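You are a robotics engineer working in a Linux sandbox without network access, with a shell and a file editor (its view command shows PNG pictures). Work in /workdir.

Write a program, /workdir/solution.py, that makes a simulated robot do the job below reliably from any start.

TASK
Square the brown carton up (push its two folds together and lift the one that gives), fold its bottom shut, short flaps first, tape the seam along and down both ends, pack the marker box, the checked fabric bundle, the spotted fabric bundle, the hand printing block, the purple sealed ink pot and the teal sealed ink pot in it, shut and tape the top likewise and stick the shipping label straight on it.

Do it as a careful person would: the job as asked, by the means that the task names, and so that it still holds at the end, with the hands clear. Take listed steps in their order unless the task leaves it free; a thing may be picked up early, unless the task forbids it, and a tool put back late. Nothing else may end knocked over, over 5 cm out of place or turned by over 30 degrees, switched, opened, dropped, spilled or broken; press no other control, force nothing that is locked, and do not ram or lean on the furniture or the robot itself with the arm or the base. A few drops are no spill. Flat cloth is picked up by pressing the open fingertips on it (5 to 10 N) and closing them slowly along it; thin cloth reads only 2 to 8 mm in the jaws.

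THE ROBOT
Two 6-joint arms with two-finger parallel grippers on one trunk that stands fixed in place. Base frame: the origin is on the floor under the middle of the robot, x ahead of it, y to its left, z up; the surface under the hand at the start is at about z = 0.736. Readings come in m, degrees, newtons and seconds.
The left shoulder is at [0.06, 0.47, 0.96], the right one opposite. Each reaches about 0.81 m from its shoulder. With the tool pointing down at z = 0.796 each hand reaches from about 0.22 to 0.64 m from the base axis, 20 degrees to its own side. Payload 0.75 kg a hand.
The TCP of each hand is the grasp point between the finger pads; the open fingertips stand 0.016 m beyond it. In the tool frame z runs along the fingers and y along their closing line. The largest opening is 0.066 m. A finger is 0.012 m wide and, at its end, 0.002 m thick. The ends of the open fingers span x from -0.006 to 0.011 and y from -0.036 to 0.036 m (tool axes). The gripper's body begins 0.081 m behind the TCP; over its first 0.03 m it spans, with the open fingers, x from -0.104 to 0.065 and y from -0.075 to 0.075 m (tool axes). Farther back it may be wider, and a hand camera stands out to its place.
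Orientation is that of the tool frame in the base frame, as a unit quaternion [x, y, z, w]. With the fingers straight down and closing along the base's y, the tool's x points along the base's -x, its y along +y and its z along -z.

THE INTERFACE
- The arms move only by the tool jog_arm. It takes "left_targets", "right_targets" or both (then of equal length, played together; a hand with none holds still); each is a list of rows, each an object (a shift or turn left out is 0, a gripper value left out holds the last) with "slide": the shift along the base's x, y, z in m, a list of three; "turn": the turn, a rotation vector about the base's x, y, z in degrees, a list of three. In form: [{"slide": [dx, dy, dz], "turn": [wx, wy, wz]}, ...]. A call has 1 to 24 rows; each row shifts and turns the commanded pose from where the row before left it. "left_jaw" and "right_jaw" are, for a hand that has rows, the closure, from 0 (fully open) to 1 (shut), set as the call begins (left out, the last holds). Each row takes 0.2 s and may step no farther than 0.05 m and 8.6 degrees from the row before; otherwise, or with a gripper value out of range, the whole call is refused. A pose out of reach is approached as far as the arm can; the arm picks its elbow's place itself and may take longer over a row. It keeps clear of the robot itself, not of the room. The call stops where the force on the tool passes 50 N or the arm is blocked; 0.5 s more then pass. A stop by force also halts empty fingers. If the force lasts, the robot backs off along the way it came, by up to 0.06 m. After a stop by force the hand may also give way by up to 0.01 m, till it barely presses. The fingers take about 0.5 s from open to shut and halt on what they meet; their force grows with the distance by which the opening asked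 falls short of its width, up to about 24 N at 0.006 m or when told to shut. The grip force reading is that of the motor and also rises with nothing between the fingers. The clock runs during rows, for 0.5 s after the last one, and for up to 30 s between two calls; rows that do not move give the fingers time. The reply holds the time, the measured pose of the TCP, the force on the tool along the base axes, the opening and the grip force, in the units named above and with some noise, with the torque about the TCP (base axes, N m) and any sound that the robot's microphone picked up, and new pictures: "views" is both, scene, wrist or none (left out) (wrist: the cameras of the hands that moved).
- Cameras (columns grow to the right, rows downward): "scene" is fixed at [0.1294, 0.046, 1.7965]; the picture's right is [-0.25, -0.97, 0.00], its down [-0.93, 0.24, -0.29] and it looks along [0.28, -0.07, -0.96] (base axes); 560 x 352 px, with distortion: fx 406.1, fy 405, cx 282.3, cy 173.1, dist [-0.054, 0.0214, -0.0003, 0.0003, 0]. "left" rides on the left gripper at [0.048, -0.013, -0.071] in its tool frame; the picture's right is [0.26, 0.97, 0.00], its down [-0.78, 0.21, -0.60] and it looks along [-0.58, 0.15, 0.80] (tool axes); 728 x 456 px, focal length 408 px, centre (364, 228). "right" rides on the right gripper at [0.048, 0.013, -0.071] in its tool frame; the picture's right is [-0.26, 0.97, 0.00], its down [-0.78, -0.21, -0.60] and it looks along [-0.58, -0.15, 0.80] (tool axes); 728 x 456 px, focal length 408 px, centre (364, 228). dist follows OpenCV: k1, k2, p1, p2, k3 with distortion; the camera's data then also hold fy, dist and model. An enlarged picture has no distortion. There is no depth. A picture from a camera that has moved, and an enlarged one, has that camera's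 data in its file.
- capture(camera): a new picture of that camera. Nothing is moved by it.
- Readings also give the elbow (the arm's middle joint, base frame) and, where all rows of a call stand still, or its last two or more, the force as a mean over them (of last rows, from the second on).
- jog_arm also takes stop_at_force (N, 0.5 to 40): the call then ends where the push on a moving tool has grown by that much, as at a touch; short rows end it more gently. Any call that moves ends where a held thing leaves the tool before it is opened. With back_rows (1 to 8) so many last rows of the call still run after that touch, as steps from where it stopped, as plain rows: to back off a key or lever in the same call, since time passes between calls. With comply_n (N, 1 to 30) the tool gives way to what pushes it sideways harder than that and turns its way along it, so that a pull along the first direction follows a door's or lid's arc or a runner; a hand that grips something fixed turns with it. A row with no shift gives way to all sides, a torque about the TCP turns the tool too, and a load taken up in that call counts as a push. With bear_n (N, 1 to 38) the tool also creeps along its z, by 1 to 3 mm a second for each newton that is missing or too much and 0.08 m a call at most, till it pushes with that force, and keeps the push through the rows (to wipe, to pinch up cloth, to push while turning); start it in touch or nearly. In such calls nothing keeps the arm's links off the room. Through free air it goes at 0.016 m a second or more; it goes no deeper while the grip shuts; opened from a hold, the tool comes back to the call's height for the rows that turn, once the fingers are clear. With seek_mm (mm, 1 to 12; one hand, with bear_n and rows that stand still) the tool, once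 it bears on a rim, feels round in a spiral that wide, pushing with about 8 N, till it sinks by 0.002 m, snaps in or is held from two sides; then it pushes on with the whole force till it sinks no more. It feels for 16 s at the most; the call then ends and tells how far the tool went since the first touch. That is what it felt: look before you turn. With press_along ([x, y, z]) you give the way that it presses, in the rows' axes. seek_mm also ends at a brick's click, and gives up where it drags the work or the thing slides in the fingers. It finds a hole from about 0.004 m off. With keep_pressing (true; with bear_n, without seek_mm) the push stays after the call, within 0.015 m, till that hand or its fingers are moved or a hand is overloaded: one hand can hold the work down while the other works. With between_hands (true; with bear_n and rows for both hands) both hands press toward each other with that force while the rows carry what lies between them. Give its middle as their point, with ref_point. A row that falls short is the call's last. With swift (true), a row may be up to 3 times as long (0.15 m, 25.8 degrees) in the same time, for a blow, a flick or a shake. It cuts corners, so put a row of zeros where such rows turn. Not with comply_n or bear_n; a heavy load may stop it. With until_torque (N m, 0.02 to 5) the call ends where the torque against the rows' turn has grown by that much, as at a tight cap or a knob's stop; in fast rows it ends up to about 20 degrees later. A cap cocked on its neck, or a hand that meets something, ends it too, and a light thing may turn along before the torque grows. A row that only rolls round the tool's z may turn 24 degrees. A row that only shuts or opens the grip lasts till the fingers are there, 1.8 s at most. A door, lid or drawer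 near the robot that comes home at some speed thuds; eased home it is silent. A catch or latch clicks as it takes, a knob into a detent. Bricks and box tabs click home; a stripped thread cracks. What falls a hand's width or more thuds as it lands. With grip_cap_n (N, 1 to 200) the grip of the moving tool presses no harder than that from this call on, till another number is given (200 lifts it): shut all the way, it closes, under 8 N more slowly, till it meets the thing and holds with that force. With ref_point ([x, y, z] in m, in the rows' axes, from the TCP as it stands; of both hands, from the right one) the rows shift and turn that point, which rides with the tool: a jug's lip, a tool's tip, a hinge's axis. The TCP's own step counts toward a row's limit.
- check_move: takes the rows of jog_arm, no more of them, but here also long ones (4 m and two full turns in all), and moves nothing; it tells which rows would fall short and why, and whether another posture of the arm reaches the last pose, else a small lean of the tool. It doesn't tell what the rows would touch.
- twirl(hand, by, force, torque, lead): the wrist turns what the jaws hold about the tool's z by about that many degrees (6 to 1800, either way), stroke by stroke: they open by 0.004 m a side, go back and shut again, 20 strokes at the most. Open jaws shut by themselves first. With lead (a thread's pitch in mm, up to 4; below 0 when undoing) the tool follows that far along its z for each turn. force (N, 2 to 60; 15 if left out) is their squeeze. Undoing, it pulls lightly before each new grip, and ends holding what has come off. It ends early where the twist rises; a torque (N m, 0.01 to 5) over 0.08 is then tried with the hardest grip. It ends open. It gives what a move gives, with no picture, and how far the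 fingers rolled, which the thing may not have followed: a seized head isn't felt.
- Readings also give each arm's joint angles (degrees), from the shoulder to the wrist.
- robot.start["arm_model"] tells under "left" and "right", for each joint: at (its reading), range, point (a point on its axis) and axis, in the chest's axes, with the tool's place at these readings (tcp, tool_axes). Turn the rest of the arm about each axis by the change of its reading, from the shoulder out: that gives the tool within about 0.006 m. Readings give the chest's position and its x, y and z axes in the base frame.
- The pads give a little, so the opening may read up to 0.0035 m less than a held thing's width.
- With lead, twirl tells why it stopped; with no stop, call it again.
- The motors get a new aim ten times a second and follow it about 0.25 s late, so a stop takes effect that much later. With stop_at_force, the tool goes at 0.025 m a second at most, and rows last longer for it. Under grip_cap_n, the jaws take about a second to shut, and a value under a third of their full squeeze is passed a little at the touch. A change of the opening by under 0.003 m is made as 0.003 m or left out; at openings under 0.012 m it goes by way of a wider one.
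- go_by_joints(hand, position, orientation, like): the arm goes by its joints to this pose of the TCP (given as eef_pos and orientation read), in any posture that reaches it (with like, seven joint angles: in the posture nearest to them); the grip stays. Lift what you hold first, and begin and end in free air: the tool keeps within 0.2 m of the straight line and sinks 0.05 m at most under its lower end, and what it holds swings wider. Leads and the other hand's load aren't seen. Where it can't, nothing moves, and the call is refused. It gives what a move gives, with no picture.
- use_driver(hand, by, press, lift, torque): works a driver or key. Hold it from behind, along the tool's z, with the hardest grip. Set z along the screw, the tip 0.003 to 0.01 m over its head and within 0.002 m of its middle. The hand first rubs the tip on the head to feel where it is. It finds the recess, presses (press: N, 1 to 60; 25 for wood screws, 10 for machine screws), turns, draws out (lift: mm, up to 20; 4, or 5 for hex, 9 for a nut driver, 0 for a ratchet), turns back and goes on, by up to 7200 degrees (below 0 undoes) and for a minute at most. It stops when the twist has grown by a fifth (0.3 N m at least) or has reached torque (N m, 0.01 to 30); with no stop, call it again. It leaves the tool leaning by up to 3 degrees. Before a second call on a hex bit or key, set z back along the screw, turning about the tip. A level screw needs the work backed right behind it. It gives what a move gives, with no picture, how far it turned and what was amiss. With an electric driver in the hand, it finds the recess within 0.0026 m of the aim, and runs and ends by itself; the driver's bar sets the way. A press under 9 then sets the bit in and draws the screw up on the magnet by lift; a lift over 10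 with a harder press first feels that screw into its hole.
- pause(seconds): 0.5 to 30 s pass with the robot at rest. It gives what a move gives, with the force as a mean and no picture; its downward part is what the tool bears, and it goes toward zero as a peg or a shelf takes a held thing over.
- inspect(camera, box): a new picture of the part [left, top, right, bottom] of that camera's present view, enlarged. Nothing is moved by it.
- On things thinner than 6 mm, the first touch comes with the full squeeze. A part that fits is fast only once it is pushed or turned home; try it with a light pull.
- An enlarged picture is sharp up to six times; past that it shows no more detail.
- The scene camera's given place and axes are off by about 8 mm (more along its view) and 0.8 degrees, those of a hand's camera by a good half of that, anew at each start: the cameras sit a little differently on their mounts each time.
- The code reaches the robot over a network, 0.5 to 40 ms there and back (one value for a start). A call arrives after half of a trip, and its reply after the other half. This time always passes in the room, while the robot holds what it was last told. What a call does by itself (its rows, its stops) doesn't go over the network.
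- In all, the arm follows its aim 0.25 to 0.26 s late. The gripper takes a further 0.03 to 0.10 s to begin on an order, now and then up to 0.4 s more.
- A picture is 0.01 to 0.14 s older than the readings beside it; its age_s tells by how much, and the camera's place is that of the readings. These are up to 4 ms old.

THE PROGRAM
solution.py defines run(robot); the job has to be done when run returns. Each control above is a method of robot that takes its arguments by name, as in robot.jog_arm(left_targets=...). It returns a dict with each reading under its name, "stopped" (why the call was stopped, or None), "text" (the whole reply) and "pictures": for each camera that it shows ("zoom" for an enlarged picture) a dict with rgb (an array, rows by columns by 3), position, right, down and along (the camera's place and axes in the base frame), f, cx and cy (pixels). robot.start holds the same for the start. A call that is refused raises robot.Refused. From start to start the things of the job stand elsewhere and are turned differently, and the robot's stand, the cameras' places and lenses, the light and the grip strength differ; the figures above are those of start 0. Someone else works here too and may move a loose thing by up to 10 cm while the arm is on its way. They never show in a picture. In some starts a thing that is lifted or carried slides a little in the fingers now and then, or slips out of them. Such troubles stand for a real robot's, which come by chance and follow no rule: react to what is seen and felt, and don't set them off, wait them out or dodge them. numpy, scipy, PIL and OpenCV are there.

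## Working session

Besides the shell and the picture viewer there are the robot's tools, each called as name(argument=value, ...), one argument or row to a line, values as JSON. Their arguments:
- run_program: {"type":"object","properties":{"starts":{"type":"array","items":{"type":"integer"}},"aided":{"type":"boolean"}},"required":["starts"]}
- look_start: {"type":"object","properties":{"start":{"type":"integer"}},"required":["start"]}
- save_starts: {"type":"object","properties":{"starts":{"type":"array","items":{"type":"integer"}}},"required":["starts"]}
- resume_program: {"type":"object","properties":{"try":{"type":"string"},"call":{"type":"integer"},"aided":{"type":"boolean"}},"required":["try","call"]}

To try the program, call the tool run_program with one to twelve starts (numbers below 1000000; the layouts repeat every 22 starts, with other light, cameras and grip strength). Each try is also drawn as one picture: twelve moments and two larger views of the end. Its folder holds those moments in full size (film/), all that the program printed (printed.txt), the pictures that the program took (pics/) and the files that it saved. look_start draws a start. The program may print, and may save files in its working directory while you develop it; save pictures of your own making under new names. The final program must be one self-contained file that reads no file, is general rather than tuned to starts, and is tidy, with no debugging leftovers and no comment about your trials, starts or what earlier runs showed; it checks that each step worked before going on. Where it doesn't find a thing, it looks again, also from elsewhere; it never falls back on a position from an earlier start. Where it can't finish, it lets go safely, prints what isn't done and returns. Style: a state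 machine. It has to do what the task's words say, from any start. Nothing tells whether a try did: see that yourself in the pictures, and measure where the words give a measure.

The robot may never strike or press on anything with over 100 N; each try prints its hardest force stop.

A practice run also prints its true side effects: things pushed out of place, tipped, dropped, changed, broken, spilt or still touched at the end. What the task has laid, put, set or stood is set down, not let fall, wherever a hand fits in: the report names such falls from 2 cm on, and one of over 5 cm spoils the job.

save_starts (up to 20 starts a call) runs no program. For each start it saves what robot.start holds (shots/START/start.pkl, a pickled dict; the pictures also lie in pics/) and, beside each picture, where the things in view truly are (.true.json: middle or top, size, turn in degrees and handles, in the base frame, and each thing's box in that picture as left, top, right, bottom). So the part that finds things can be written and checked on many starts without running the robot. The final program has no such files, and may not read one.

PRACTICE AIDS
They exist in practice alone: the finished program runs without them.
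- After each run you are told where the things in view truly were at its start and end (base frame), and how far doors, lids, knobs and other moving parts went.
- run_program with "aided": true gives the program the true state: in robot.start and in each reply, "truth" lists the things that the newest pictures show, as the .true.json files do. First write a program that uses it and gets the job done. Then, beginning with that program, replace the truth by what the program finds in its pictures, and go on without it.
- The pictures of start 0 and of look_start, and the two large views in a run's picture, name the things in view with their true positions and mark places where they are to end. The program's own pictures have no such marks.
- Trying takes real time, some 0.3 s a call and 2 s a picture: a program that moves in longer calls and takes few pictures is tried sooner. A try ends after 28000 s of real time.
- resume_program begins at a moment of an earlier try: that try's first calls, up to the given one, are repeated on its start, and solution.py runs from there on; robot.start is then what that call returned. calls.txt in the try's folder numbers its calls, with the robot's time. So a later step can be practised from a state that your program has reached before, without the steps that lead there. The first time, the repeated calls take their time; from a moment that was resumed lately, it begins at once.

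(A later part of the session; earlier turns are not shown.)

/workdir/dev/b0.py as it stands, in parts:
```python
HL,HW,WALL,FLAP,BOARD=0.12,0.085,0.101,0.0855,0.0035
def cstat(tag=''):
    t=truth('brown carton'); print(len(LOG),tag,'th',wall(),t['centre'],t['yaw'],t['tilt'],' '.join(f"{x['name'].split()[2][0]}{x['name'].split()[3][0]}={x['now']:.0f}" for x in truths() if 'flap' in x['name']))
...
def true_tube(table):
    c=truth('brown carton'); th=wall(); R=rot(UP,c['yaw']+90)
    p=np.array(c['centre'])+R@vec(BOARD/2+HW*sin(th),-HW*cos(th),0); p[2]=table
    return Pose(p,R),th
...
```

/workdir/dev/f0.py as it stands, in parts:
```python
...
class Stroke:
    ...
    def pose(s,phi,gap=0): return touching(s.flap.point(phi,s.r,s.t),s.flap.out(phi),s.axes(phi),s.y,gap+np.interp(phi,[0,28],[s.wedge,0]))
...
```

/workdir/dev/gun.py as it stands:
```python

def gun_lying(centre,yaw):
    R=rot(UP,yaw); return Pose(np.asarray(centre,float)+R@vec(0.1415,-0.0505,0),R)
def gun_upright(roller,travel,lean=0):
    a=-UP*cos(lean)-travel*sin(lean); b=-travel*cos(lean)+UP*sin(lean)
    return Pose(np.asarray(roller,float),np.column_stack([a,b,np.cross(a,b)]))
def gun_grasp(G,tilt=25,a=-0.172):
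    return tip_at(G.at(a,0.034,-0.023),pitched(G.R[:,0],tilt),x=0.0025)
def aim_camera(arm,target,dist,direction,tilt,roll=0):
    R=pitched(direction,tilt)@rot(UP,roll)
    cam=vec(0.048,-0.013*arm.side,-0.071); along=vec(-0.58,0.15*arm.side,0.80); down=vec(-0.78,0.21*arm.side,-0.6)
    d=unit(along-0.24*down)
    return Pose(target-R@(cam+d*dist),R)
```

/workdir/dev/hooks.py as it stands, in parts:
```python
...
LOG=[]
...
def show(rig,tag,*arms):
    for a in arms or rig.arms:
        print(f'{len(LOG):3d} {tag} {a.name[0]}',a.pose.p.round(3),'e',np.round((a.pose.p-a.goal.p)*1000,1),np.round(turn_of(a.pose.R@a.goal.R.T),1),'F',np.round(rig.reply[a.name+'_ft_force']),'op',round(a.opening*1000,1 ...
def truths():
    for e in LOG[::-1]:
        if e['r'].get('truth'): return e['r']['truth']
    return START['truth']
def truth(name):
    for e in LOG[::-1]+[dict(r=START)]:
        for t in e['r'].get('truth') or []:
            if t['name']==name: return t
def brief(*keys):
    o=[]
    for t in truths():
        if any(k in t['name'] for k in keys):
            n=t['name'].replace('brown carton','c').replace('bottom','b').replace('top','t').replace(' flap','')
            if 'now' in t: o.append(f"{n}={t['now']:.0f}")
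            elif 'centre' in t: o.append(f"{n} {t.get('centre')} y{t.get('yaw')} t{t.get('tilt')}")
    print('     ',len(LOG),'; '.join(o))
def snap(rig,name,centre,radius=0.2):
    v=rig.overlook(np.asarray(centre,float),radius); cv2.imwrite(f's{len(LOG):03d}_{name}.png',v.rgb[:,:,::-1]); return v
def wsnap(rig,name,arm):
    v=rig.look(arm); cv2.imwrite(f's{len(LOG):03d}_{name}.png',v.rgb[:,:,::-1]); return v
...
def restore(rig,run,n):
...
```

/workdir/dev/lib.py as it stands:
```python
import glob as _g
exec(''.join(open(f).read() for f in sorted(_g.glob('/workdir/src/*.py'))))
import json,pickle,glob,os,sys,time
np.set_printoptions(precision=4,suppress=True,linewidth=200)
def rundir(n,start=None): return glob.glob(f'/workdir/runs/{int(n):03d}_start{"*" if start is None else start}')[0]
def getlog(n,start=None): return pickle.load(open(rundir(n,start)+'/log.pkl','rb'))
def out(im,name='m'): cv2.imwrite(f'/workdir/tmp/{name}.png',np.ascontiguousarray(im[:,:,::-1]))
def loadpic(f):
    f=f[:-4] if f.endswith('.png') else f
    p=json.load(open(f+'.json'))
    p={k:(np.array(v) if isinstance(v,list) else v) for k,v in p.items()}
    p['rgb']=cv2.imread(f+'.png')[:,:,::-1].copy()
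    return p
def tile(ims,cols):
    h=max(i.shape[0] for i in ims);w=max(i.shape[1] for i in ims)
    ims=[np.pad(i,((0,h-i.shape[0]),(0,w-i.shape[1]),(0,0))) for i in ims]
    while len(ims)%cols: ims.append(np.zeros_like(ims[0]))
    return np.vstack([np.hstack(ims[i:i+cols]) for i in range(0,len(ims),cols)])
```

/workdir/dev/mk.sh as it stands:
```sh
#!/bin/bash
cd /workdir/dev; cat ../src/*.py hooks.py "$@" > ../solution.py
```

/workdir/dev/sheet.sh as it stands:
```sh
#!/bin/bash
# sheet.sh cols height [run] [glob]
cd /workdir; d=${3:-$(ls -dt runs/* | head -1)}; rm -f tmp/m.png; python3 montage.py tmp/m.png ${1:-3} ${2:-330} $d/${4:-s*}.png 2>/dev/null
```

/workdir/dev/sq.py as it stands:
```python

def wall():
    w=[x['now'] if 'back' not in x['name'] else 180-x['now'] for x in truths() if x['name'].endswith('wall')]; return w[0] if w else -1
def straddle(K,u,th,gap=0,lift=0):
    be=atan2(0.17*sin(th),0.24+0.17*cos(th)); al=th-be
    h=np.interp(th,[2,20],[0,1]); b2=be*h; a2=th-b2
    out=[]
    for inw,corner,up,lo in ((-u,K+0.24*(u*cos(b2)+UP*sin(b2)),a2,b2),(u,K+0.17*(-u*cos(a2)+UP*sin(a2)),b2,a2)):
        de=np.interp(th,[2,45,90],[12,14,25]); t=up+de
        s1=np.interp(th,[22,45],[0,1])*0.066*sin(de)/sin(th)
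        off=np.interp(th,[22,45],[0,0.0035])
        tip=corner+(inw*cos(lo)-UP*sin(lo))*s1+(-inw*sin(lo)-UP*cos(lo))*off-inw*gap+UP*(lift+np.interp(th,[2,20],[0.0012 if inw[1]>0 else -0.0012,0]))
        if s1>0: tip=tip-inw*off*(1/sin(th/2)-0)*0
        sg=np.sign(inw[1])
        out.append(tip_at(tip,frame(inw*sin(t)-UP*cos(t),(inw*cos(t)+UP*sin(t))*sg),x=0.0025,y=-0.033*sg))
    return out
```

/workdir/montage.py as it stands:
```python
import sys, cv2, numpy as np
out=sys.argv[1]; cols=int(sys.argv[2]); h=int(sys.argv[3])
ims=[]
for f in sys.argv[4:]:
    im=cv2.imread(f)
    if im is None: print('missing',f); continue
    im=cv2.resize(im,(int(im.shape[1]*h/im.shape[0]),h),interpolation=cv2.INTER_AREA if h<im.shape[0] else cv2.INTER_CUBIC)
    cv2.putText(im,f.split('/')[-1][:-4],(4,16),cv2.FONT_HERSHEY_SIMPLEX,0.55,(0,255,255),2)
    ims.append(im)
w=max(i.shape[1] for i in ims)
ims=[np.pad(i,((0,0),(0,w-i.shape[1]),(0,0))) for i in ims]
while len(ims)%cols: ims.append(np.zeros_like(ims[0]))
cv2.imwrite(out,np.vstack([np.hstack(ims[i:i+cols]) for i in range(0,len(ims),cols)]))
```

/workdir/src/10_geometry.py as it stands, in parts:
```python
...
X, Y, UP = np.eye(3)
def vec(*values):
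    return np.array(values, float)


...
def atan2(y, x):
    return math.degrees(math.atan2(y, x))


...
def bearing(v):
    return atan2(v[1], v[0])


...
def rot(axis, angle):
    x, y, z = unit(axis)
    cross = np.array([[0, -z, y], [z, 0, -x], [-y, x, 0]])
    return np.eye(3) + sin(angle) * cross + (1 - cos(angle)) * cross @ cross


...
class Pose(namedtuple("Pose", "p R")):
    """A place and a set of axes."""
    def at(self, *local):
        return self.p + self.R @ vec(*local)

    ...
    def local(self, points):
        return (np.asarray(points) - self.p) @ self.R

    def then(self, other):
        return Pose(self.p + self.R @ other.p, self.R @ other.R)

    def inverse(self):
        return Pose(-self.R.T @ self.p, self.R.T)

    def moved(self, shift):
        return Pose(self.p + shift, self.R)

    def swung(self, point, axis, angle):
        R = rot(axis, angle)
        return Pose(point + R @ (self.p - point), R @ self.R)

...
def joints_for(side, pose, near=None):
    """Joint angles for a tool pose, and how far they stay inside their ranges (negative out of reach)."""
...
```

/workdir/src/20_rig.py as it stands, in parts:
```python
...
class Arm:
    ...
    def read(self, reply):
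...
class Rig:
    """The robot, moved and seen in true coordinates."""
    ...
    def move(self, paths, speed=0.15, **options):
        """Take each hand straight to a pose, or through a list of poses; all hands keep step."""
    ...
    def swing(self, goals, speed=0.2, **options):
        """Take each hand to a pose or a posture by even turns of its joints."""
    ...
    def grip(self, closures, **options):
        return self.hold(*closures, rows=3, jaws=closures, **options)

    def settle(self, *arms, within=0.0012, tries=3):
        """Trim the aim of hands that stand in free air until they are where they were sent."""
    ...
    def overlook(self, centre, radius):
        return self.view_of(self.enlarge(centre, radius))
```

View /workdir/tmp/m.png

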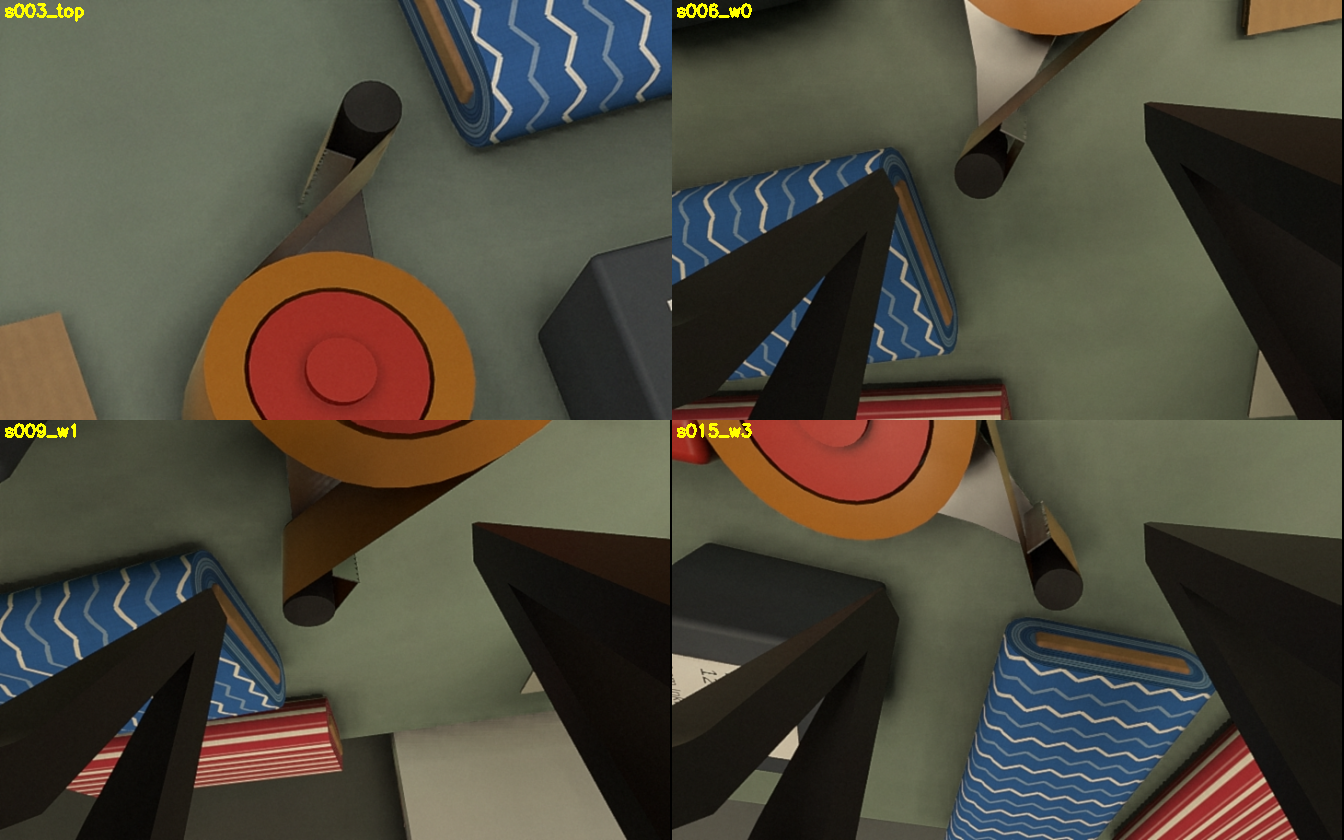

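```bash
cd /workdir/dev; cat > t1.py <<'EOF'

def main(robot):
    rig=Rig(robot); restore(rig,51,168); L,R=rig.arms; table=0.736; H=WALL+FLAP
    snap(rig,'start',vec(0.39,-0.1,0.93),0.2)
    S,th=true_tube(table); print(S.p,bearing(S.R[:,0]),th)
    def see(tag,name=None):
        snap(rig,name or str(tag),S.p+UP*0.2,0.2); cstat(tag); T=true_tube(table)[0]; print('    box',np.round(S.local(T.p)*1000)[:2],round(bearing(T.R[:,0])-bearing(S.R[:,0])))
    G=gun_lying((0.459,-0.341,0.765),4)
    T=gun_grasp(G,12,-0.178); HG=T.inverse().then(G.swung(T.p,G.R[:,1],4))
    rig.swing({R:T.moved(UP*0.25)},jaws={R:0.35}); rig.move({R:T.moved(UP*0.04)}); rig.settle(R); rig.move({R:T},speed=0.05)
    rig.grip({R:1}); show(rig,'grip',R)
    rig.move({R:T.moved(UP*0.05)},speed=0.05)
    rig.move({R:T.moved(UP*0.3)},speed=0.1)
    def tool(y,z,lean): return S.then(gun_upright(vec(0,y,z),Y,lean)).then(HG.inverse())
    U=tool(-0.19,0.2,-15); q,m=joints_for(-1,U); print(q,m,R.q)
    rig.swing({R:q},speed=0.1); rig.settle(R); show(rig,'upright',R); see('up'); wsnap(rig,'l',L); wsnap(rig,'r',R); brief('gun')
    print(R.pose.then(HG).at(-0.1415,0.0505,0))
EOF
./mk.sh sq.py b0.py f0.py gun.py t1.py
```

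```text
(no output)
```

resume_program(
  try="051_start0",
  call=168,
  aided=true,
)

```text
start 0: the program ran to its end; ended at 234 s after 17 calls; force stops 0; side effects: kit carton back bottom is still touched; kit carton front bottom is still touched; kit gun is still touched; picture: runs/052_start0/film.png
truly, at the start (base frame, m): brown carton middle [0.433, 0.046, 0.738], turned -90.0 degrees; marker box middle [0.609, 0.271, 0.746], turned -94.0 degrees; brown carton inside top [0.388, 0.047, 0.824], turned -90.0 degrees; checked fabric bundle middle [0.354, 0.337, 0.752], turned -85.0 degrees; spotted fabric bundle middle [0.499, 0.336, 0.752], turned -85.0 degrees; hand printing block middle [0.509, 0.236, 0.757], turned -82.0 degrees; sealed ink pot middle [0.329, 0.237, 0.756], turned -70.0 degrees; sealed ink pot middle [0.419, 0.237, 0.756], turned -70.0 degrees; shipping label middle [0.425, -0.494, 0.811], turned -90.0 degrees; brown carton back bottom flap middle [0.338, -0.123, 0.747], turned to 0.0 degrees (shut 90.0, open 0.0); brown carton front bottom flap middle [0.339, 0.047, 0.738], turned to 0.0 degrees (shut 90.0, open 0.0); brown carton left bottom flap middle [0.343, 0.082, 0.744], turned to 0.0 degrees (shut 90.0, open 0.0); brown carton back wall middle [0.432, -0.123, 0.747], turned to 178.0 degrees (shut 90.0, open 0.0); tissue paper pack middle [0.555, 0.531, 0.751], turned -88.0 degrees; brown carton left wall middle [0.433, 0.082, 0.744], turned to 2.0 degrees (shut 90.0, open 0.0); brown carton back top flap middle [0.526, -0.124, 0.747], turned to 0.0 degrees (shut 90.0, open 0.0)
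truly, at the end (base frame, m): brown carton middle [0.321, -0.13, 0.872], turned -79.0 degrees; marker box middle [0.609, 0.271, 0.746], turned -94.0 degrees; brown carton inside top [0.406, -0.113, 0.917], turned -79.0 degrees; checked fabric bundle middle [0.354, 0.337, 0.752], turned -85.0 degrees; spotted fabric bundle middle [0.499, 0.336, 0.752], turned -85.0 degrees; hand printing block middle [0.509, 0.236, 0.757], turned -82.0 degrees; sealed ink pot middle [0.329, 0.237, 0.756], turned -70.0 degrees; sealed ink pot middle [0.419, 0.237, 0.756], turned -70.0 degrees; shipping label middle [0.425, -0.494, 0.811], turned -90.0 degrees; brown carton left bottom flap middle [0.392, -0.035, 0.919], turned to 90.0 degrees (shut 90.0, open 0.0); red tape gun middle [0.465, -0.382, 1.061], turned 88.0 degrees; brown carton front bottom flap middle [0.363, -0.122, 0.922], turned to 90.3 degrees (shut 90.0, open 0.0); brown carton back bottom flap middle [0.449, -0.103, 0.922], turned to 90.3 degrees (shut 90.0, open 0.0); brown carton left wall middle [0.383, 0.008, 0.872], turned to 90.8 degrees (shut 90.0, open 0.0); brown carton back wall middle [0.491, -0.094, 0.872], turned to 89.2 degrees (shut 90.0, open 0.0); brown carton right bottom flap middle [0.42, -0.189, 0.919], turned to 90.0 degrees (shut 90.0, open 0.0)
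truly, parts that move: brown carton back bottom flap turns from 90 (shut) to 0 (open) degrees: 0 at the start, -1.2 to 90.3 on the way, 90.3 at the end; brown carton front bottom flap turns from 90 (shut) to 0 (open) degrees: 0 at the start, 0 to 90.3 on the way, 90.3 at the end; brown carton left bottom flap turns from 90 (shut) to 0 (open) degrees: 0 at the start, 0 to 90 on the way, 90 at the end; brown carton back wall turns from 90 (shut) to 0 (open) degrees: 178 at the start, 89 to 178 on the way, 89.2 at the end; brown carton left wall turns from 90 (shut) to 0 (open) degrees: 2 at the start, 2 to 91 on the way, 90.8 at the end; brown carton back top flap turns from 90 (shut) to 0 (open) degrees: 0 at the start, 0 to 0 on the way, 0 at the end; brown carton right bottom flap turns from 90 (shut) to 0 (open) degrees: 87.4 at the start, 87.4 to 90 on the way, 90 at the end; brown carton right wall turns from 90 (shut) to 0 (open) degrees: 90.7 at the start, 90.7 to 91 on the way, 90.8 at the end
[ 0.4059 -0.1123  0.736 ] 11.0 90.8
176 grip r [ 0.423 -0.36   0.757] e [ 0.   0.1 -0.7] [ 0.2 -0.2 -0.6] F [-2. -0.  5.] op 21.9
[ 11.451  -22.132  133.0981 146.2739   6.5954  48.115 ] 28.726144421131295 [18.289  -3.5549 96.3912 -2.7678 76.6534 15.2263]
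182 upright r [ 0.464 -0.376  1.099] e [ 0.1 -0.5 -1. ] [-0.2  0.2 -0.1] F [ 4. -2. -8.] op 21.9
183 up th 90.8 [0.321, -0.13, 0.872] -79.0 90 lb=90 fb=90 bb=90 rb=90
    box [0. 0.] 0
      185 red tape gun [0.465, -0.382, 1.061] y88.0 t93
[ 0.4584 -0.3832  1.0586]
```

```bash
cd /workdir/dev; ./sheet.sh 2 400
```

```text
(no output)
```

View /workdir/tmp/m.png

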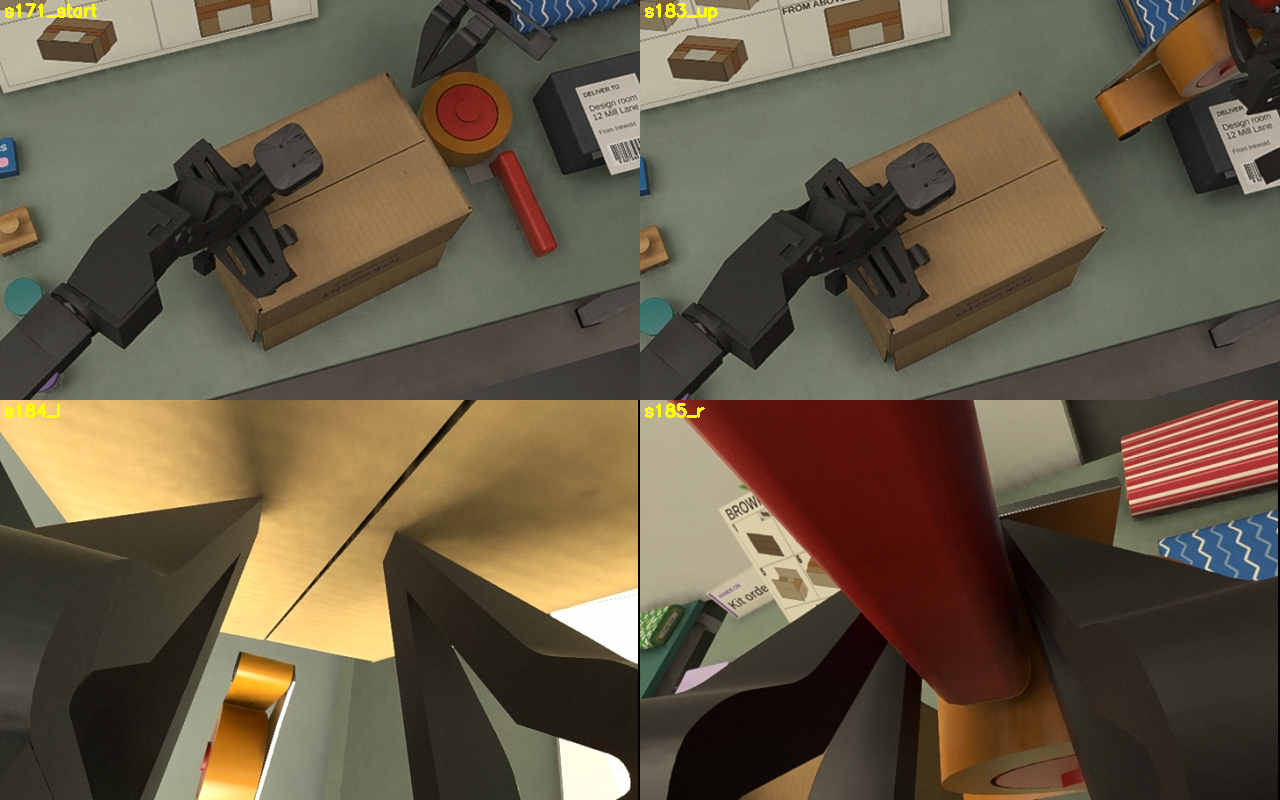

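```bash
cd /workdir/dev; cat > t.py <<'EOF'
exec(open('lib.py').read()); exec(open('gun.py').read())
G=gun_lying((0.459,-0.341,0.765),4)
for tilt,yaw,c in ((12,11,(0.406,-0.112)),(0,11,(0.406,-0.112)),(0,5,(0.39,-0.112))):
  T=gun_grasp(G,tilt,-0.178); HG=T.inverse().then(G.swung(T.p,G.R[:,1],5))
  S=Pose(vec(*c,0.736),rot(UP,yaw))
  for H in (0.188,0.106):
    print(tilt,yaw,H)
    for y,z,lean in ((-0.136,-0.045,-15),(-0.136,0,-15),(-0.1,0.012,0),(0,0.012,10),(0.136,0,25),(0.136,-0.05,30)):
        q,m=joints_for(-1,S.then(gun_upright(vec(0,y,H+z),Y,lean)).then(HG.inverse())); print('  ',y,z,lean,q.round(),round(m))
EOF
python3 t.py
```

```text
12 11 0.188
   -0.136 -0.045 -15 [  25.  -15.  139. -152.   19.   -9.] 23
   -0.136 0 -15 [  25.  -20.  133. -126.   11.  -35.] 45
   -0.1 0.012 0 [ 45. -14. 122. -86.  32. -83.] 56
   0 0.012 10 [ 64.   4. 102. -80.  53. -93.] 66
   0.136 0 25 [  76.   40.   49.  -74.   74. -121.] 30
   0.136 -0.05 30 [  77.   46.   49.  -76.   74. -120.] 24
12 11 0.106
   -0.136 -0.045 -15 [  25.   -1.  145. -166.   39.    7.] 9
   -0.136 0 -15 [  25.   -9.  142. -160.   27.    1.] 15
   -0.1 0.012 0 [  45.   -7.  132. -112.   35.  -52.] 46
   0 0.012 10 [ 64.  10. 111. -92.  52. -75.] 60
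   0.136 0 25 [  76.   43.   61.  -78.   70. -107.] 27
   0.136 -0.05 30 [  77.   51.   56.  -80.   72. -108.] 19
0 11 0.188
   -0.136 -0.045 -15 [  28.   -9.  143. -156.   42.   -2.] 19
   -0.136 0 -15 [  28.  -16.  139. -149.   32.  -11.] 26
   -0.1 0.012 0 [  46.  -12.  129. -117.   40.  -53.] 49
   0 0.012 10 [  64.    5.  109. -101.   55.  -74.] 65
   0.136 0 25 [  76.   36.   65.  -90.   67. -106.] 34
   0.136 -0.05 30 [  77.   42.   64.  -92.   68. -104.] 28
0 11 0.106
   -0.136 -0.045 -15 [  28.    8.  147. -162.   62.    8.] 13
   -0.136 0 -15 [  28.   -2.  146. -159.   51.    3.] 16
   -0.1 0.012 0 [  46.   -1.  137. -132.   51.  -31.] 41
   0 0.012 10 [  64.   13.  116. -111.   59.  -57.] 57
   0.136 0 25 [ 76.  41.  72. -95.  68. -92.] 29
   0.136 -0.05 30 [ 77.  49.  68. -96.  69. -93.] 21
0 5 0.188
   -0.136 -0.045 -15 [  38.  -14.  148. -135.   48.  -15.] 30
   -0.136 0 -15 [  38.  -21.  144. -126.   40.  -28.] 34
   -0.1 0.012 0 [  54.  -13.  130. -106.   52.  -59.] 48
   0 0.012 10 [ 68.   6. 107. -96.  64. -76.] 62
   0.136 0 25 [  77.   41.   55.  -87.   74. -110.] 29
   0.136 -0.05 30 [  77.   48.   53.  -89.   74. -110.] 22
0 5 0.106
   -0.136 -0.045 -15 [  38.    5.  153. -145.   67.    3.] 25
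   -0.136 0 -15 [  38.   -6.  151. -141.   56.   -6.] 27
   -0.1 0.012 0 [  54.   -2.  138. -118.   59.  -38.] 40
   0 0.012 10 [  68.   14.  114. -103.   66.  -60.] 56
   0.136 0 25 [ 77.  46.  63. -91.  73. -97.] 24
   0.136 -0.05 30 [ 77.  54.  58. -92.  74. -99.] 16
```

```bash
cd /workdir/dev; cat > t0.py <<'EOF'

def setup(robot,run,call,H=WALL+FLAP):
    global rig,L,R,S,table,TOP
    rig=Rig(robot); restore(rig,run,call); L,R=rig.arms; table=0.736; TOP=H+0.0015
    rig.overlook(vec(0.39,-0.1,0.93),0.2)
    S,th=true_tube(table); print(S.p,bearing(S.R[:,0]),th)
def see(tag,name=None):
    snap(rig,name or str(tag),S.p+UP*TOP,0.2); cstat(tag); T=true_tube(table)[0]; print('    box',np.round(S.local(T.p)*1000)[:2],round(bearing(T.R[:,0])-bearing(S.R[:,0])))
G=gun_lying((0.459,-0.341,0.765),4)
TG=gun_grasp(G,0,-0.178); HG=TG.inverse().then(G.swung(TG.p,G.R[:,1],3))
END=HL+BOARD; RR=0.012
def tool(y,z,lean,x=0): return S.then(gun_upright(vec(x,y,TOP+z),Y,lean)).then(HG.inverse())
def roller(tag):
    P=S.inverse().then(R.pose.then(HG)); print(len(LOG),tag,'roller',np.round((P.p-UP*TOP)*1000,1),'lean',round(atan2(-P.R[1,0],-P.R[2,0]),1),'op',round(R.opening*1000,1),'F',np.round(rig.reply['right_ft_force']@S.R))
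def gunerr():
    t=truth('red tape gun'); print('   gun err',np.round((np.array(t['centre'])-R.pose.then(HG).at(-0.1415,0.0505,0))@S.R*1000),t['yaw'],t['tilt'],[x['name'] for x in truths() if 'tape' in x['name']])
def go(y,z,lean,F=(0,0,0),speed=0.04,x=0):
    R.push_point=HG.p; R.push=S.R@vec(*F); rig.move({R:tool(y,z,lean,x)},speed=speed)
EOF
cat > t1.py <<'EOF'

def main(robot):
    setup(robot,51,168); T=TG
    rig.swing({R:T.moved(UP*0.25)},jaws={R:0.35}); rig.move({R:T.moved(UP*0.04)}); rig.settle(R); rig.move({R:T},speed=0.05)
    rig.grip({R:1}); show(rig,'grip',R)
    rig.move({R:T.moved(UP*0.05)},speed=0.05)
    rig.move({R:T.moved(UP*0.3)},speed=0.1)
    U=tool(-0.15,0.02,-15); q,m=joints_for(-1,U); print(q,m,R.q)
    rig.swing({R:q},speed=0.1); rig.settle(R); see('up'); wsnap(rig,'l',L); gunerr()
    go(-END-RR-0.008,-0.045,-15); rig.settle(R); roller('near')
    go(-END-RR,-0.045,-15); roller('touch')
    go(-END-RR,-0.045,-15,(0,4,0)); roller('press'); see('press'); gunerr()
    go(-END-RR,-0.005,-15,(0,4,0)); roller('up'); see('wall'); wsnap(rig,'l',L); gunerr()
    go(-END-RR*0.7,RR*0.7,-8,(0,3,-3)); roller('corner')
    go(-END,RR,0,(0,0,-6)); roller('corner')
    go(-0.03,RR,0,(0,0,-6)); roller('top'); see('top'); wsnap(rig,'l',L); gunerr()
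EOF
./mk.sh sq.py b0.py f0.py gun.py t0.py t1.py
```

```text
(no output)
```

resume_program(
  try="051_start0",
  call=168,
  aided=true,
)

```text
start 0: the program ran to its end; ended at 249 s after 33 calls; force stops 0; side effects: kit carton back bottom is still touched; kit carton front bottom is still touched; kit gun is still touched; picture: runs/053_start0/film.png
truly, at the start (base frame, m): brown carton middle [0.433, 0.046, 0.738], turned -90.0 degrees; marker box middle [0.609, 0.271, 0.746], turned -94.0 degrees; brown carton inside top [0.388, 0.047, 0.824], turned -90.0 degrees; checked fabric bundle middle [0.354, 0.337, 0.752], turned -85.0 degrees; spotted fabric bundle middle [0.499, 0.336, 0.752], turned -85.0 degrees; hand printing block middle [0.509, 0.236, 0.757], turned -82.0 degrees; sealed ink pot middle [0.329, 0.237, 0.756], turned -70.0 degrees; sealed ink pot middle [0.419, 0.237, 0.756], turned -70.0 degrees; shipping label middle [0.425, -0.494, 0.811], turned -90.0 degrees; brown carton back bottom flap middle [0.338, -0.123, 0.747], turned to 0.0 degrees (shut 90.0, open 0.0); brown carton front bottom flap middle [0.339, 0.047, 0.738], turned to 0.0 degrees (shut 90.0, open 0.0); brown carton left bottom flap middle [0.343, 0.082, 0.744], turned to 0.0 degrees (shut 90.0, open 0.0); brown carton back wall middle [0.432, -0.123, 0.747], turned to 178.0 degrees (shut 90.0, open 0.0); tissue paper pack middle [0.555, 0.531, 0.751], turned -88.0 degrees; brown carton left wall middle [0.433, 0.082, 0.744], turned to 2.0 degrees (shut 90.0, open 0.0); brown carton back top flap middle [0.526, -0.124, 0.747], turned to 0.0 degrees (shut 90.0, open 0.0)
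truly, at the end (base frame, m): brown carton middle [0.321, -0.13, 0.872], turned -79.0 degrees; marker box middle [0.609, 0.271, 0.746], turned -94.0 degrees; brown carton inside top [0.406, -0.113, 0.917], turned -79.0 degrees; checked fabric bundle middle [0.354, 0.337, 0.752], turned -85.0 degrees; spotted fabric bundle middle [0.499, 0.336, 0.752], turned -85.0 degrees; hand printing block middle [0.509, 0.236, 0.757], turned -82.0 degrees; sealed ink pot middle [0.329, 0.237, 0.756], turned -70.0 degrees; sealed ink pot middle [0.419, 0.237, 0.756], turned -70.0 degrees; shipping label middle [0.425, -0.494, 0.811], turned -90.0 degrees; brown carton left bottom flap middle [0.392, -0.035, 0.919], turned to 90.0 degrees (shut 90.0, open 0.0); red tape gun middle [0.455, -0.228, 1.065], turned -50.0 degrees; brown carton front bottom flap middle [0.363, -0.122, 0.922], turned to 90.3 degrees (shut 90.0, open 0.0); brown carton back bottom flap middle [0.449, -0.103, 0.922], turned to 90.3 degrees (shut 90.0, open 0.0); brown carton left wall middle [0.383, 0.008, 0.872], turned to 90.8 degrees (shut 90.0, open 0.0); brown carton back wall middle [0.491, -0.094, 0.872], turned to 89.2 degrees (shut 90.0, open 0.0); brown carton right bottom flap middle [0.42, -0.189, 0.919], turned to 90.0 degrees (shut 90.0, open 0.0)
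truly, parts that move: brown carton back bottom flap turns from 90 (shut) to 0 (open) degrees: 0 at the start, 0 to 90.3 on the way, 90.3 at the end; brown carton front bottom flap turns from 90 (shut) to 0 (open) degrees: 0 at the start, 0 to 90.3 on the way, 90.3 at the end; brown carton left bottom flap turns from 90 (shut) to 0 (open) degrees: 0 at the start, 0 to 90 on the way, 90 at the end; brown carton back wall turns from 90 (shut) to 0 (open) degrees: 178 at the start, 89.2 to 178 on the way, 89.2 at the end; brown carton left wall turns from 90 (shut) to 0 (open) degrees: 2 at the start, 2 to 90.8 on the way, 90.8 at the end; brown carton back top flap turns from 90 (shut) to 0 (open) degrees: 0 at the start, 0 to 0 on the way, 0 at the end; brown carton right bottom flap turns from 90 (shut) to 0 (open) degrees: 90 at the start, 90 to 90 on the way, 90 at the end; brown carton right wall turns from 90 (shut) to 0 (open) degrees: 90.8 at the start, 90.8 to 90.8 on the way, 90.8 at the end
[ 0.4059 -0.1123  0.736 ] 11.0 90.8
178 grip r [ 0.428 -0.361  0.76 ] e [ 1.3 -0.9  1.7] [ 0.1 -0.4  0.6] F [-2.  0.  6.] op 22.1
[  25.1165  -18.5302  138.2438 -152.2395   29.6506   -8.8746] 22.76045788170046 [16.5125  4.5636 85.6589 -0.0995 90.6491 12.3276]
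185 up th 90.8 [0.321, -0.13, 0.872] -79.0 90 lb=90 fb=90 bb=90 rb=90
    box [0. 0.] 0
   gun err [19.  2. -8.] 51.0 107 ['red tape gun']
190 near roller [   0.2 -143.   -45.8] lean -14.7 op 21.9 F [  3.   2. -10.]
191 touch roller [   0.5 -135.3  -45.7] lean -15.1 op 21.9 F [-8. -4. -2.]
192 press roller [   0.3 -134.8  -45.9] lean -15.2 op 21.9 F [-6. -6. -2.]
193 press th 90.8 [0.321, -0.13, 0.872] -79.0 90 lb=90 fb=90 bb=90 rb=90
    box [0. 0.] 0
   gun err [19.  2. -8.] 50.0 107 ['red tape gun']
194 up roller [  -0.2 -132.3   -7.5] lean -15.9 op 21.9 F [  3.  -3. -14.]
195 wall th 90.8 [0.321, -0.13, 0.872] -79.0 90 lb=90 fb=90 bb=90 rb=90
    box [0. 0.] 0
   gun err [19.  1. -9.] 51.0 106 ['red tape gun']
197 corner roller [  -3.  -130.8   -0.6] lean -8.0 op 21.9 F [  2.  -1. -12.]
198 corner roller [  -4.  -129.2    1.7] lean 1.1 op 21.9 F [-8. -6. -4.]
199 top roller [  8.3 -74.5  -2.4] lean 6.8 op 26.5 F [ -5. -16.  -5.]
200 top th 90.8 [0.321, -0.13, 0.872] -79.0 90 lb=90 fb=90 bb=90 rb=90
    box [0. 0.] 0
   gun err [ 17. -15.  -3.] -50.0 103 ['red tape gun']
```

```bash
cd /workdir/dev; ./sheet.sh 3 330
```

```text
(no output)
```

View /workdir/tmp/m.png

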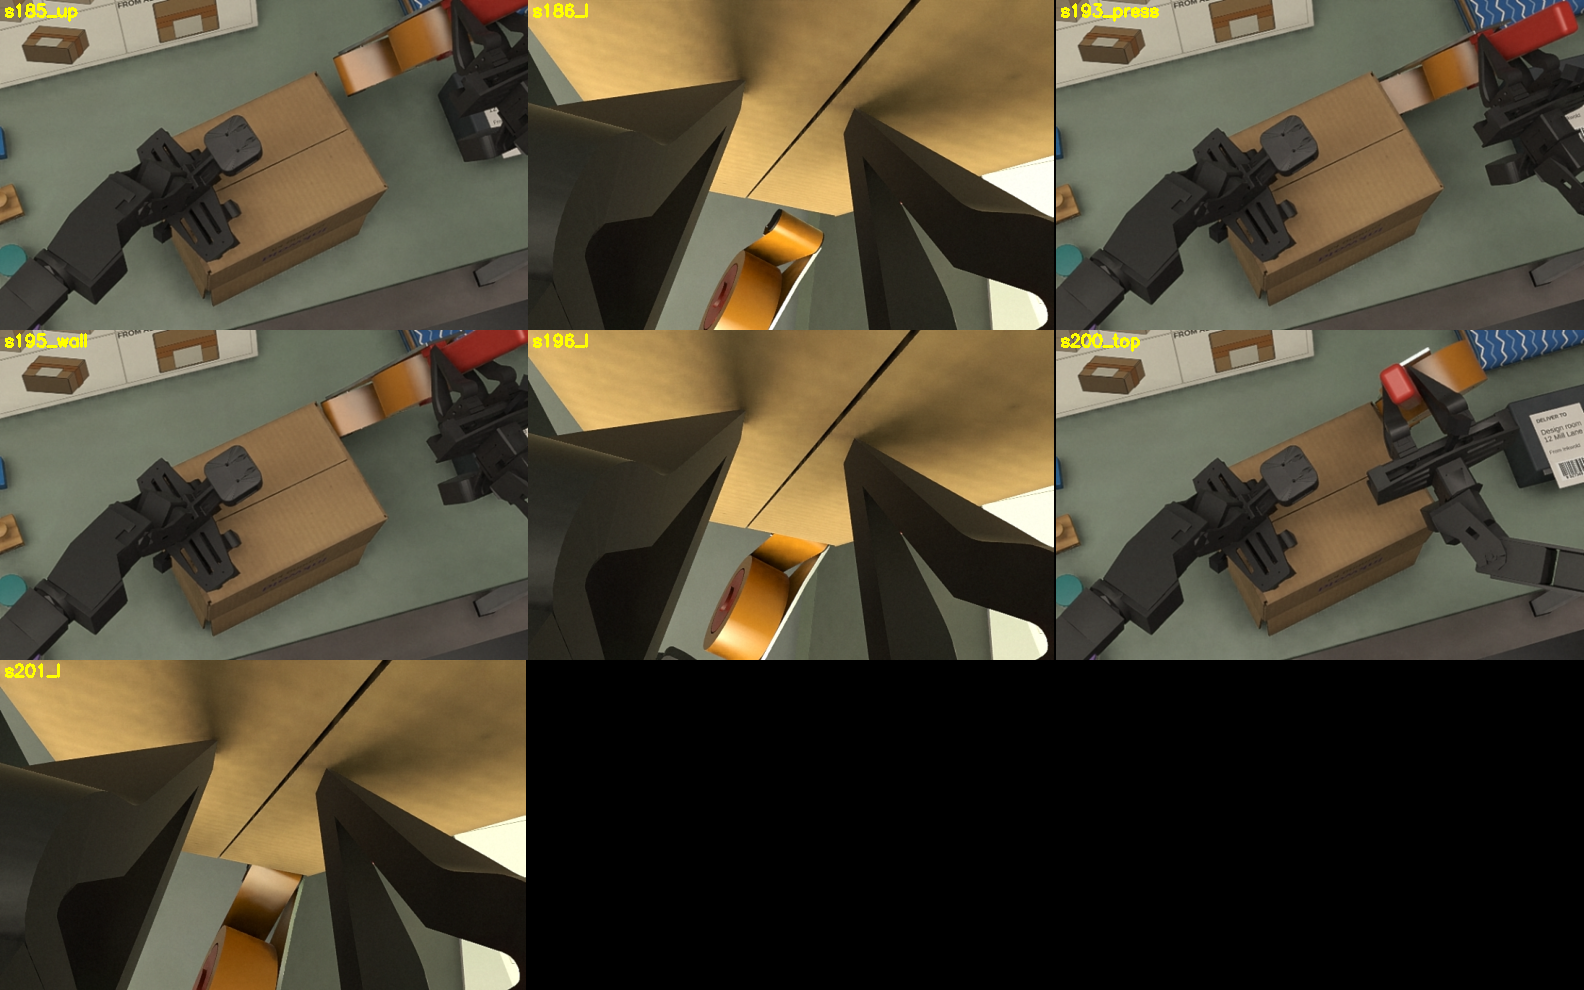

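```bash
cd /workdir/dev; sed -i 's/TG=gun_grasp(G,0,-0.178); HG=TG.inverse().then(G.swung(TG.p,G.R\[:,1\],3))/TG=gun_grasp(G,12,-0.178); HG=TG.inverse().then(G.swung(TG.p,G.R[:,1],6))/' t0.py
cat >> t0.py <<'EOF'
def fix_droop():
    global HG
    d=truth('red tape gun')['tilt']-90; HG=HG.swung(vec(0,0,0),HG.R[:,1],d); print('droop more',d)
EOF
sed -i "s/wsnap(rig,'l',L); gunerr()\$/wsnap(rig,'l',L); gunerr()/; s/see('up'); wsnap(rig,'l',L); gunerr()/see('up'); wsnap(rig,'l',L); gunerr(); fix_droop(); gunerr()/; s/U=tool(-0.15,0.02,-15)/U=tool(-0.135,0.04,-10)/; s/go(-END-RR-0.008,-0.045,-15); rig/go(-END-RR-0.012,0.02,-10); go(-END-RR-0.008,-0.045,-10); rig/; s/,-15/,-10/g" t1.py; ./mk.sh sq.py b0.py f0.py gun.py t0.py t1.py
```

```text
(no output)
```

resume_program(
  try="051_start0",
  call=168,
  aided=true,
)

```text
start 0: the program ran to its end; ended at 248 s after 33 calls; force stops 0; side effects: kit carton back bottom is still touched; kit carton front bottom is still touched; kit gun is still touched; picture: runs/054_start0/film.png
truly, at the start (base frame, m): brown carton middle [0.433, 0.046, 0.738], turned -90.0 degrees; marker box middle [0.609, 0.271, 0.746], turned -94.0 degrees; brown carton inside top [0.388, 0.047, 0.824], turned -90.0 degrees; checked fabric bundle middle [0.354, 0.337, 0.752], turned -85.0 degrees; spotted fabric bundle middle [0.499, 0.336, 0.752], turned -85.0 degrees; hand printing block middle [0.509, 0.236, 0.757], turned -82.0 degrees; sealed ink pot middle [0.329, 0.237, 0.756], turned -70.0 degrees; sealed ink pot middle [0.419, 0.237, 0.756], turned -70.0 degrees; shipping label middle [0.425, -0.494, 0.811], turned -90.0 degrees; brown carton back bottom flap middle [0.338, -0.123, 0.747], turned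 to 0.0 degrees (shut 90.0, open 0.0); brown carton front bottom flap middle [0.339, 0.047, 0.738], turned to 0.0 degrees (shut 90.0, open 0.0); brown carton left bottom flap middle [0.343, 0.082, 0.744], turned to 0.0 degrees (shut 90.0, open 0.0); brown carton back wall middle [0.432, -0.123, 0.747], turned to 178.0 degrees (shut 90.0, open 0.0); tissue paper pack middle [0.555, 0.531, 0.751], turned -88.0 degrees; brown carton left wall middle [0.433, 0.082, 0.744], turned to 2.0 degrees (shut 90.0, open 0.0); brown carton back top flap middle [0.526, -0.124, 0.747], turned to 0.0 degrees (shut 90.0, open 0.0)
truly, at the end (base frame, m): brown carton middle [0.321, -0.13, 0.872], turned -79.0 degrees; marker box middle [0.609, 0.271, 0.746], turned -94.0 degrees; brown carton inside top [0.406, -0.113, 0.917], turned -79.0 degrees; checked fabric bundle middle [0.354, 0.337, 0.752], turned -85.0 degrees; spotted fabric bundle middle [0.499, 0.336, 0.752], turned -85.0 degrees; hand printing block middle [0.509, 0.236, 0.757], turned -82.0 degrees; sealed ink pot middle [0.329, 0.237, 0.756], turned -70.0 degrees; sealed ink pot middle [0.419, 0.237, 0.756], turned -70.0 degrees; shipping label middle [0.425, -0.494, 0.811], turned -90.0 degrees; brown carton left bottom flap middle [0.392, -0.035, 0.919], turned to 90.0 degrees (shut 90.0, open 0.0); red tape gun middle [0.442, -0.222, 1.084], turned -76.0 degrees; brown carton front bottom flap middle [0.363, -0.122, 0.922], turned to 90.3 degrees (shut 90.0, open 0.0); brown carton back bottom flap middle [0.448, -0.103, 0.922], turned to 90.3 degrees (shut 90.0, open 0.0); brown carton left wall middle [0.383, 0.008, 0.872], turned to 90.7 degrees (shut 90.0, open 0.0); brown carton back wall middle [0.491,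 -0.094, 0.872], turned to 89.2 degrees (shut 90.0, open 0.0); brown carton right bottom flap middle [0.42, -0.189, 0.919], turned to 90.0 degrees (shut 90.0, open 0.0)
truly, parts that move: brown carton back bottom flap turns from 90 (shut) to 0 (open) degrees: 0 at the start, 0 to 90.3 on the way, 90.3 at the end; brown carton front bottom flap turns from 90 (shut) to 0 (open) degrees: 0 at the start, 0 to 90.3 on the way, 90.3 at the end; brown carton left bottom flap turns from 90 (shut) to 0 (open) degrees: 0 at the start, 0 to 90 on the way, 90 at the end; brown carton back wall turns from 90 (shut) to 0 (open) degrees: 178 at the start, 89.2 to 178 on the way, 89.2 at the end; brown carton left wall turns from 90 (shut) to 0 (open) degrees: 2 at the start, 2 to 90.8 on the way, 90.7 at the end; brown carton back top flap turns from 90 (shut) to 0 (open) degrees: 0 at the start, 0 to 0 on the way, 0 at the end; brown carton right bottom flap turns from 90 (shut) to 0 (open) degrees: 90 at the start, 90 to 90 on the way, 90 at the end; brown carton right wall turns from 90 (shut) to 0 (open) degrees: 90.8 at the start, 90.8 to 90.8 on the way, 90.8 at the end
[ 0.4059 -0.1123  0.736 ] 11.0 90.8
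177 grip r [ 0.424 -0.36   0.759] e [ 1.2 -0.4  0.6] [ 0.2 -0.1 -0.4] F [-3. -2.  3.] op 21.9
[ 29.4277 -21.8245 124.4888 -69.0955  15.5051 -96.3927] 53.511213274300474 [18.4267 -3.6076 96.2688 -2.7858 76.4952 14.3297]
184 up th 90.8 [0.321, -0.13, 0.872] -79.0 90 lb=90 fb=90 bb=90 rb=90
    box [0. 0.] 0
   gun err [ 3. -1.  5.] 128.0 85 ['red tape gun']
droop more -5
   gun err [ 6. -1.  4.] 128.0 85 ['red tape gun']
190 near roller [  -1.5 -144.4  -47.3] lean -9.8 op 21.9 F [ 8.  1. -6.]
191 touch roller [  -1.4 -135.9  -47.5] lean -9.8 op 21.9 F [-8. -4. -4.]
192 press roller [  -0.2 -133.9  -46.2] lean -10.4 op 21.9 F [-6. -5. -4.]
193 press th 90.8 [0.321, -0.13, 0.872] -79.0 90 lb=90 fb=90 bb=90 rb=90
    box [0. 0.] 0
   gun err [ 5. -1.  5.] 102.0 90 ['red tape gun']
194 up roller [  -3.2 -130.9   -9.6] lean -10.6 op 21.9 F [  2.  -0. -10.]
195 wall th 90.8 [0.321, -0.13, 0.872] -79.0 90 lb=90 fb=90 bb=90 rb=90
    box [0. 0.] 0
   gun err [ 6. -2.  5.] 103.0 90 ['red tape gun']
197 corner roller [  -4.1 -123.1    2.7] lean -9.3 op 21.9 F [ 2. -1. -8.]
198 corner roller [  -5.1 -128.5   -0.1] lean 1.2 op 21.9 F [-7. -7. -6.]
199 NOTE heard: rip
199 top roller [  7.9 -75.6   3.5] lean 8.2 op 25.8 F [ -5. -13.  -0.]
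200 top th 90.7 [0.321, -0.13, 0.872] -79.0 90 lb=90 fb=90 bb=90 rb=90
    box [ 0. -0.] 0
   gun err [ 6. -9.  9.] -76.0 91 ['red tape gun']
```

```bash
cd /workdir/dev; ./sheet.sh 3 330
```

```text
(no output)
```

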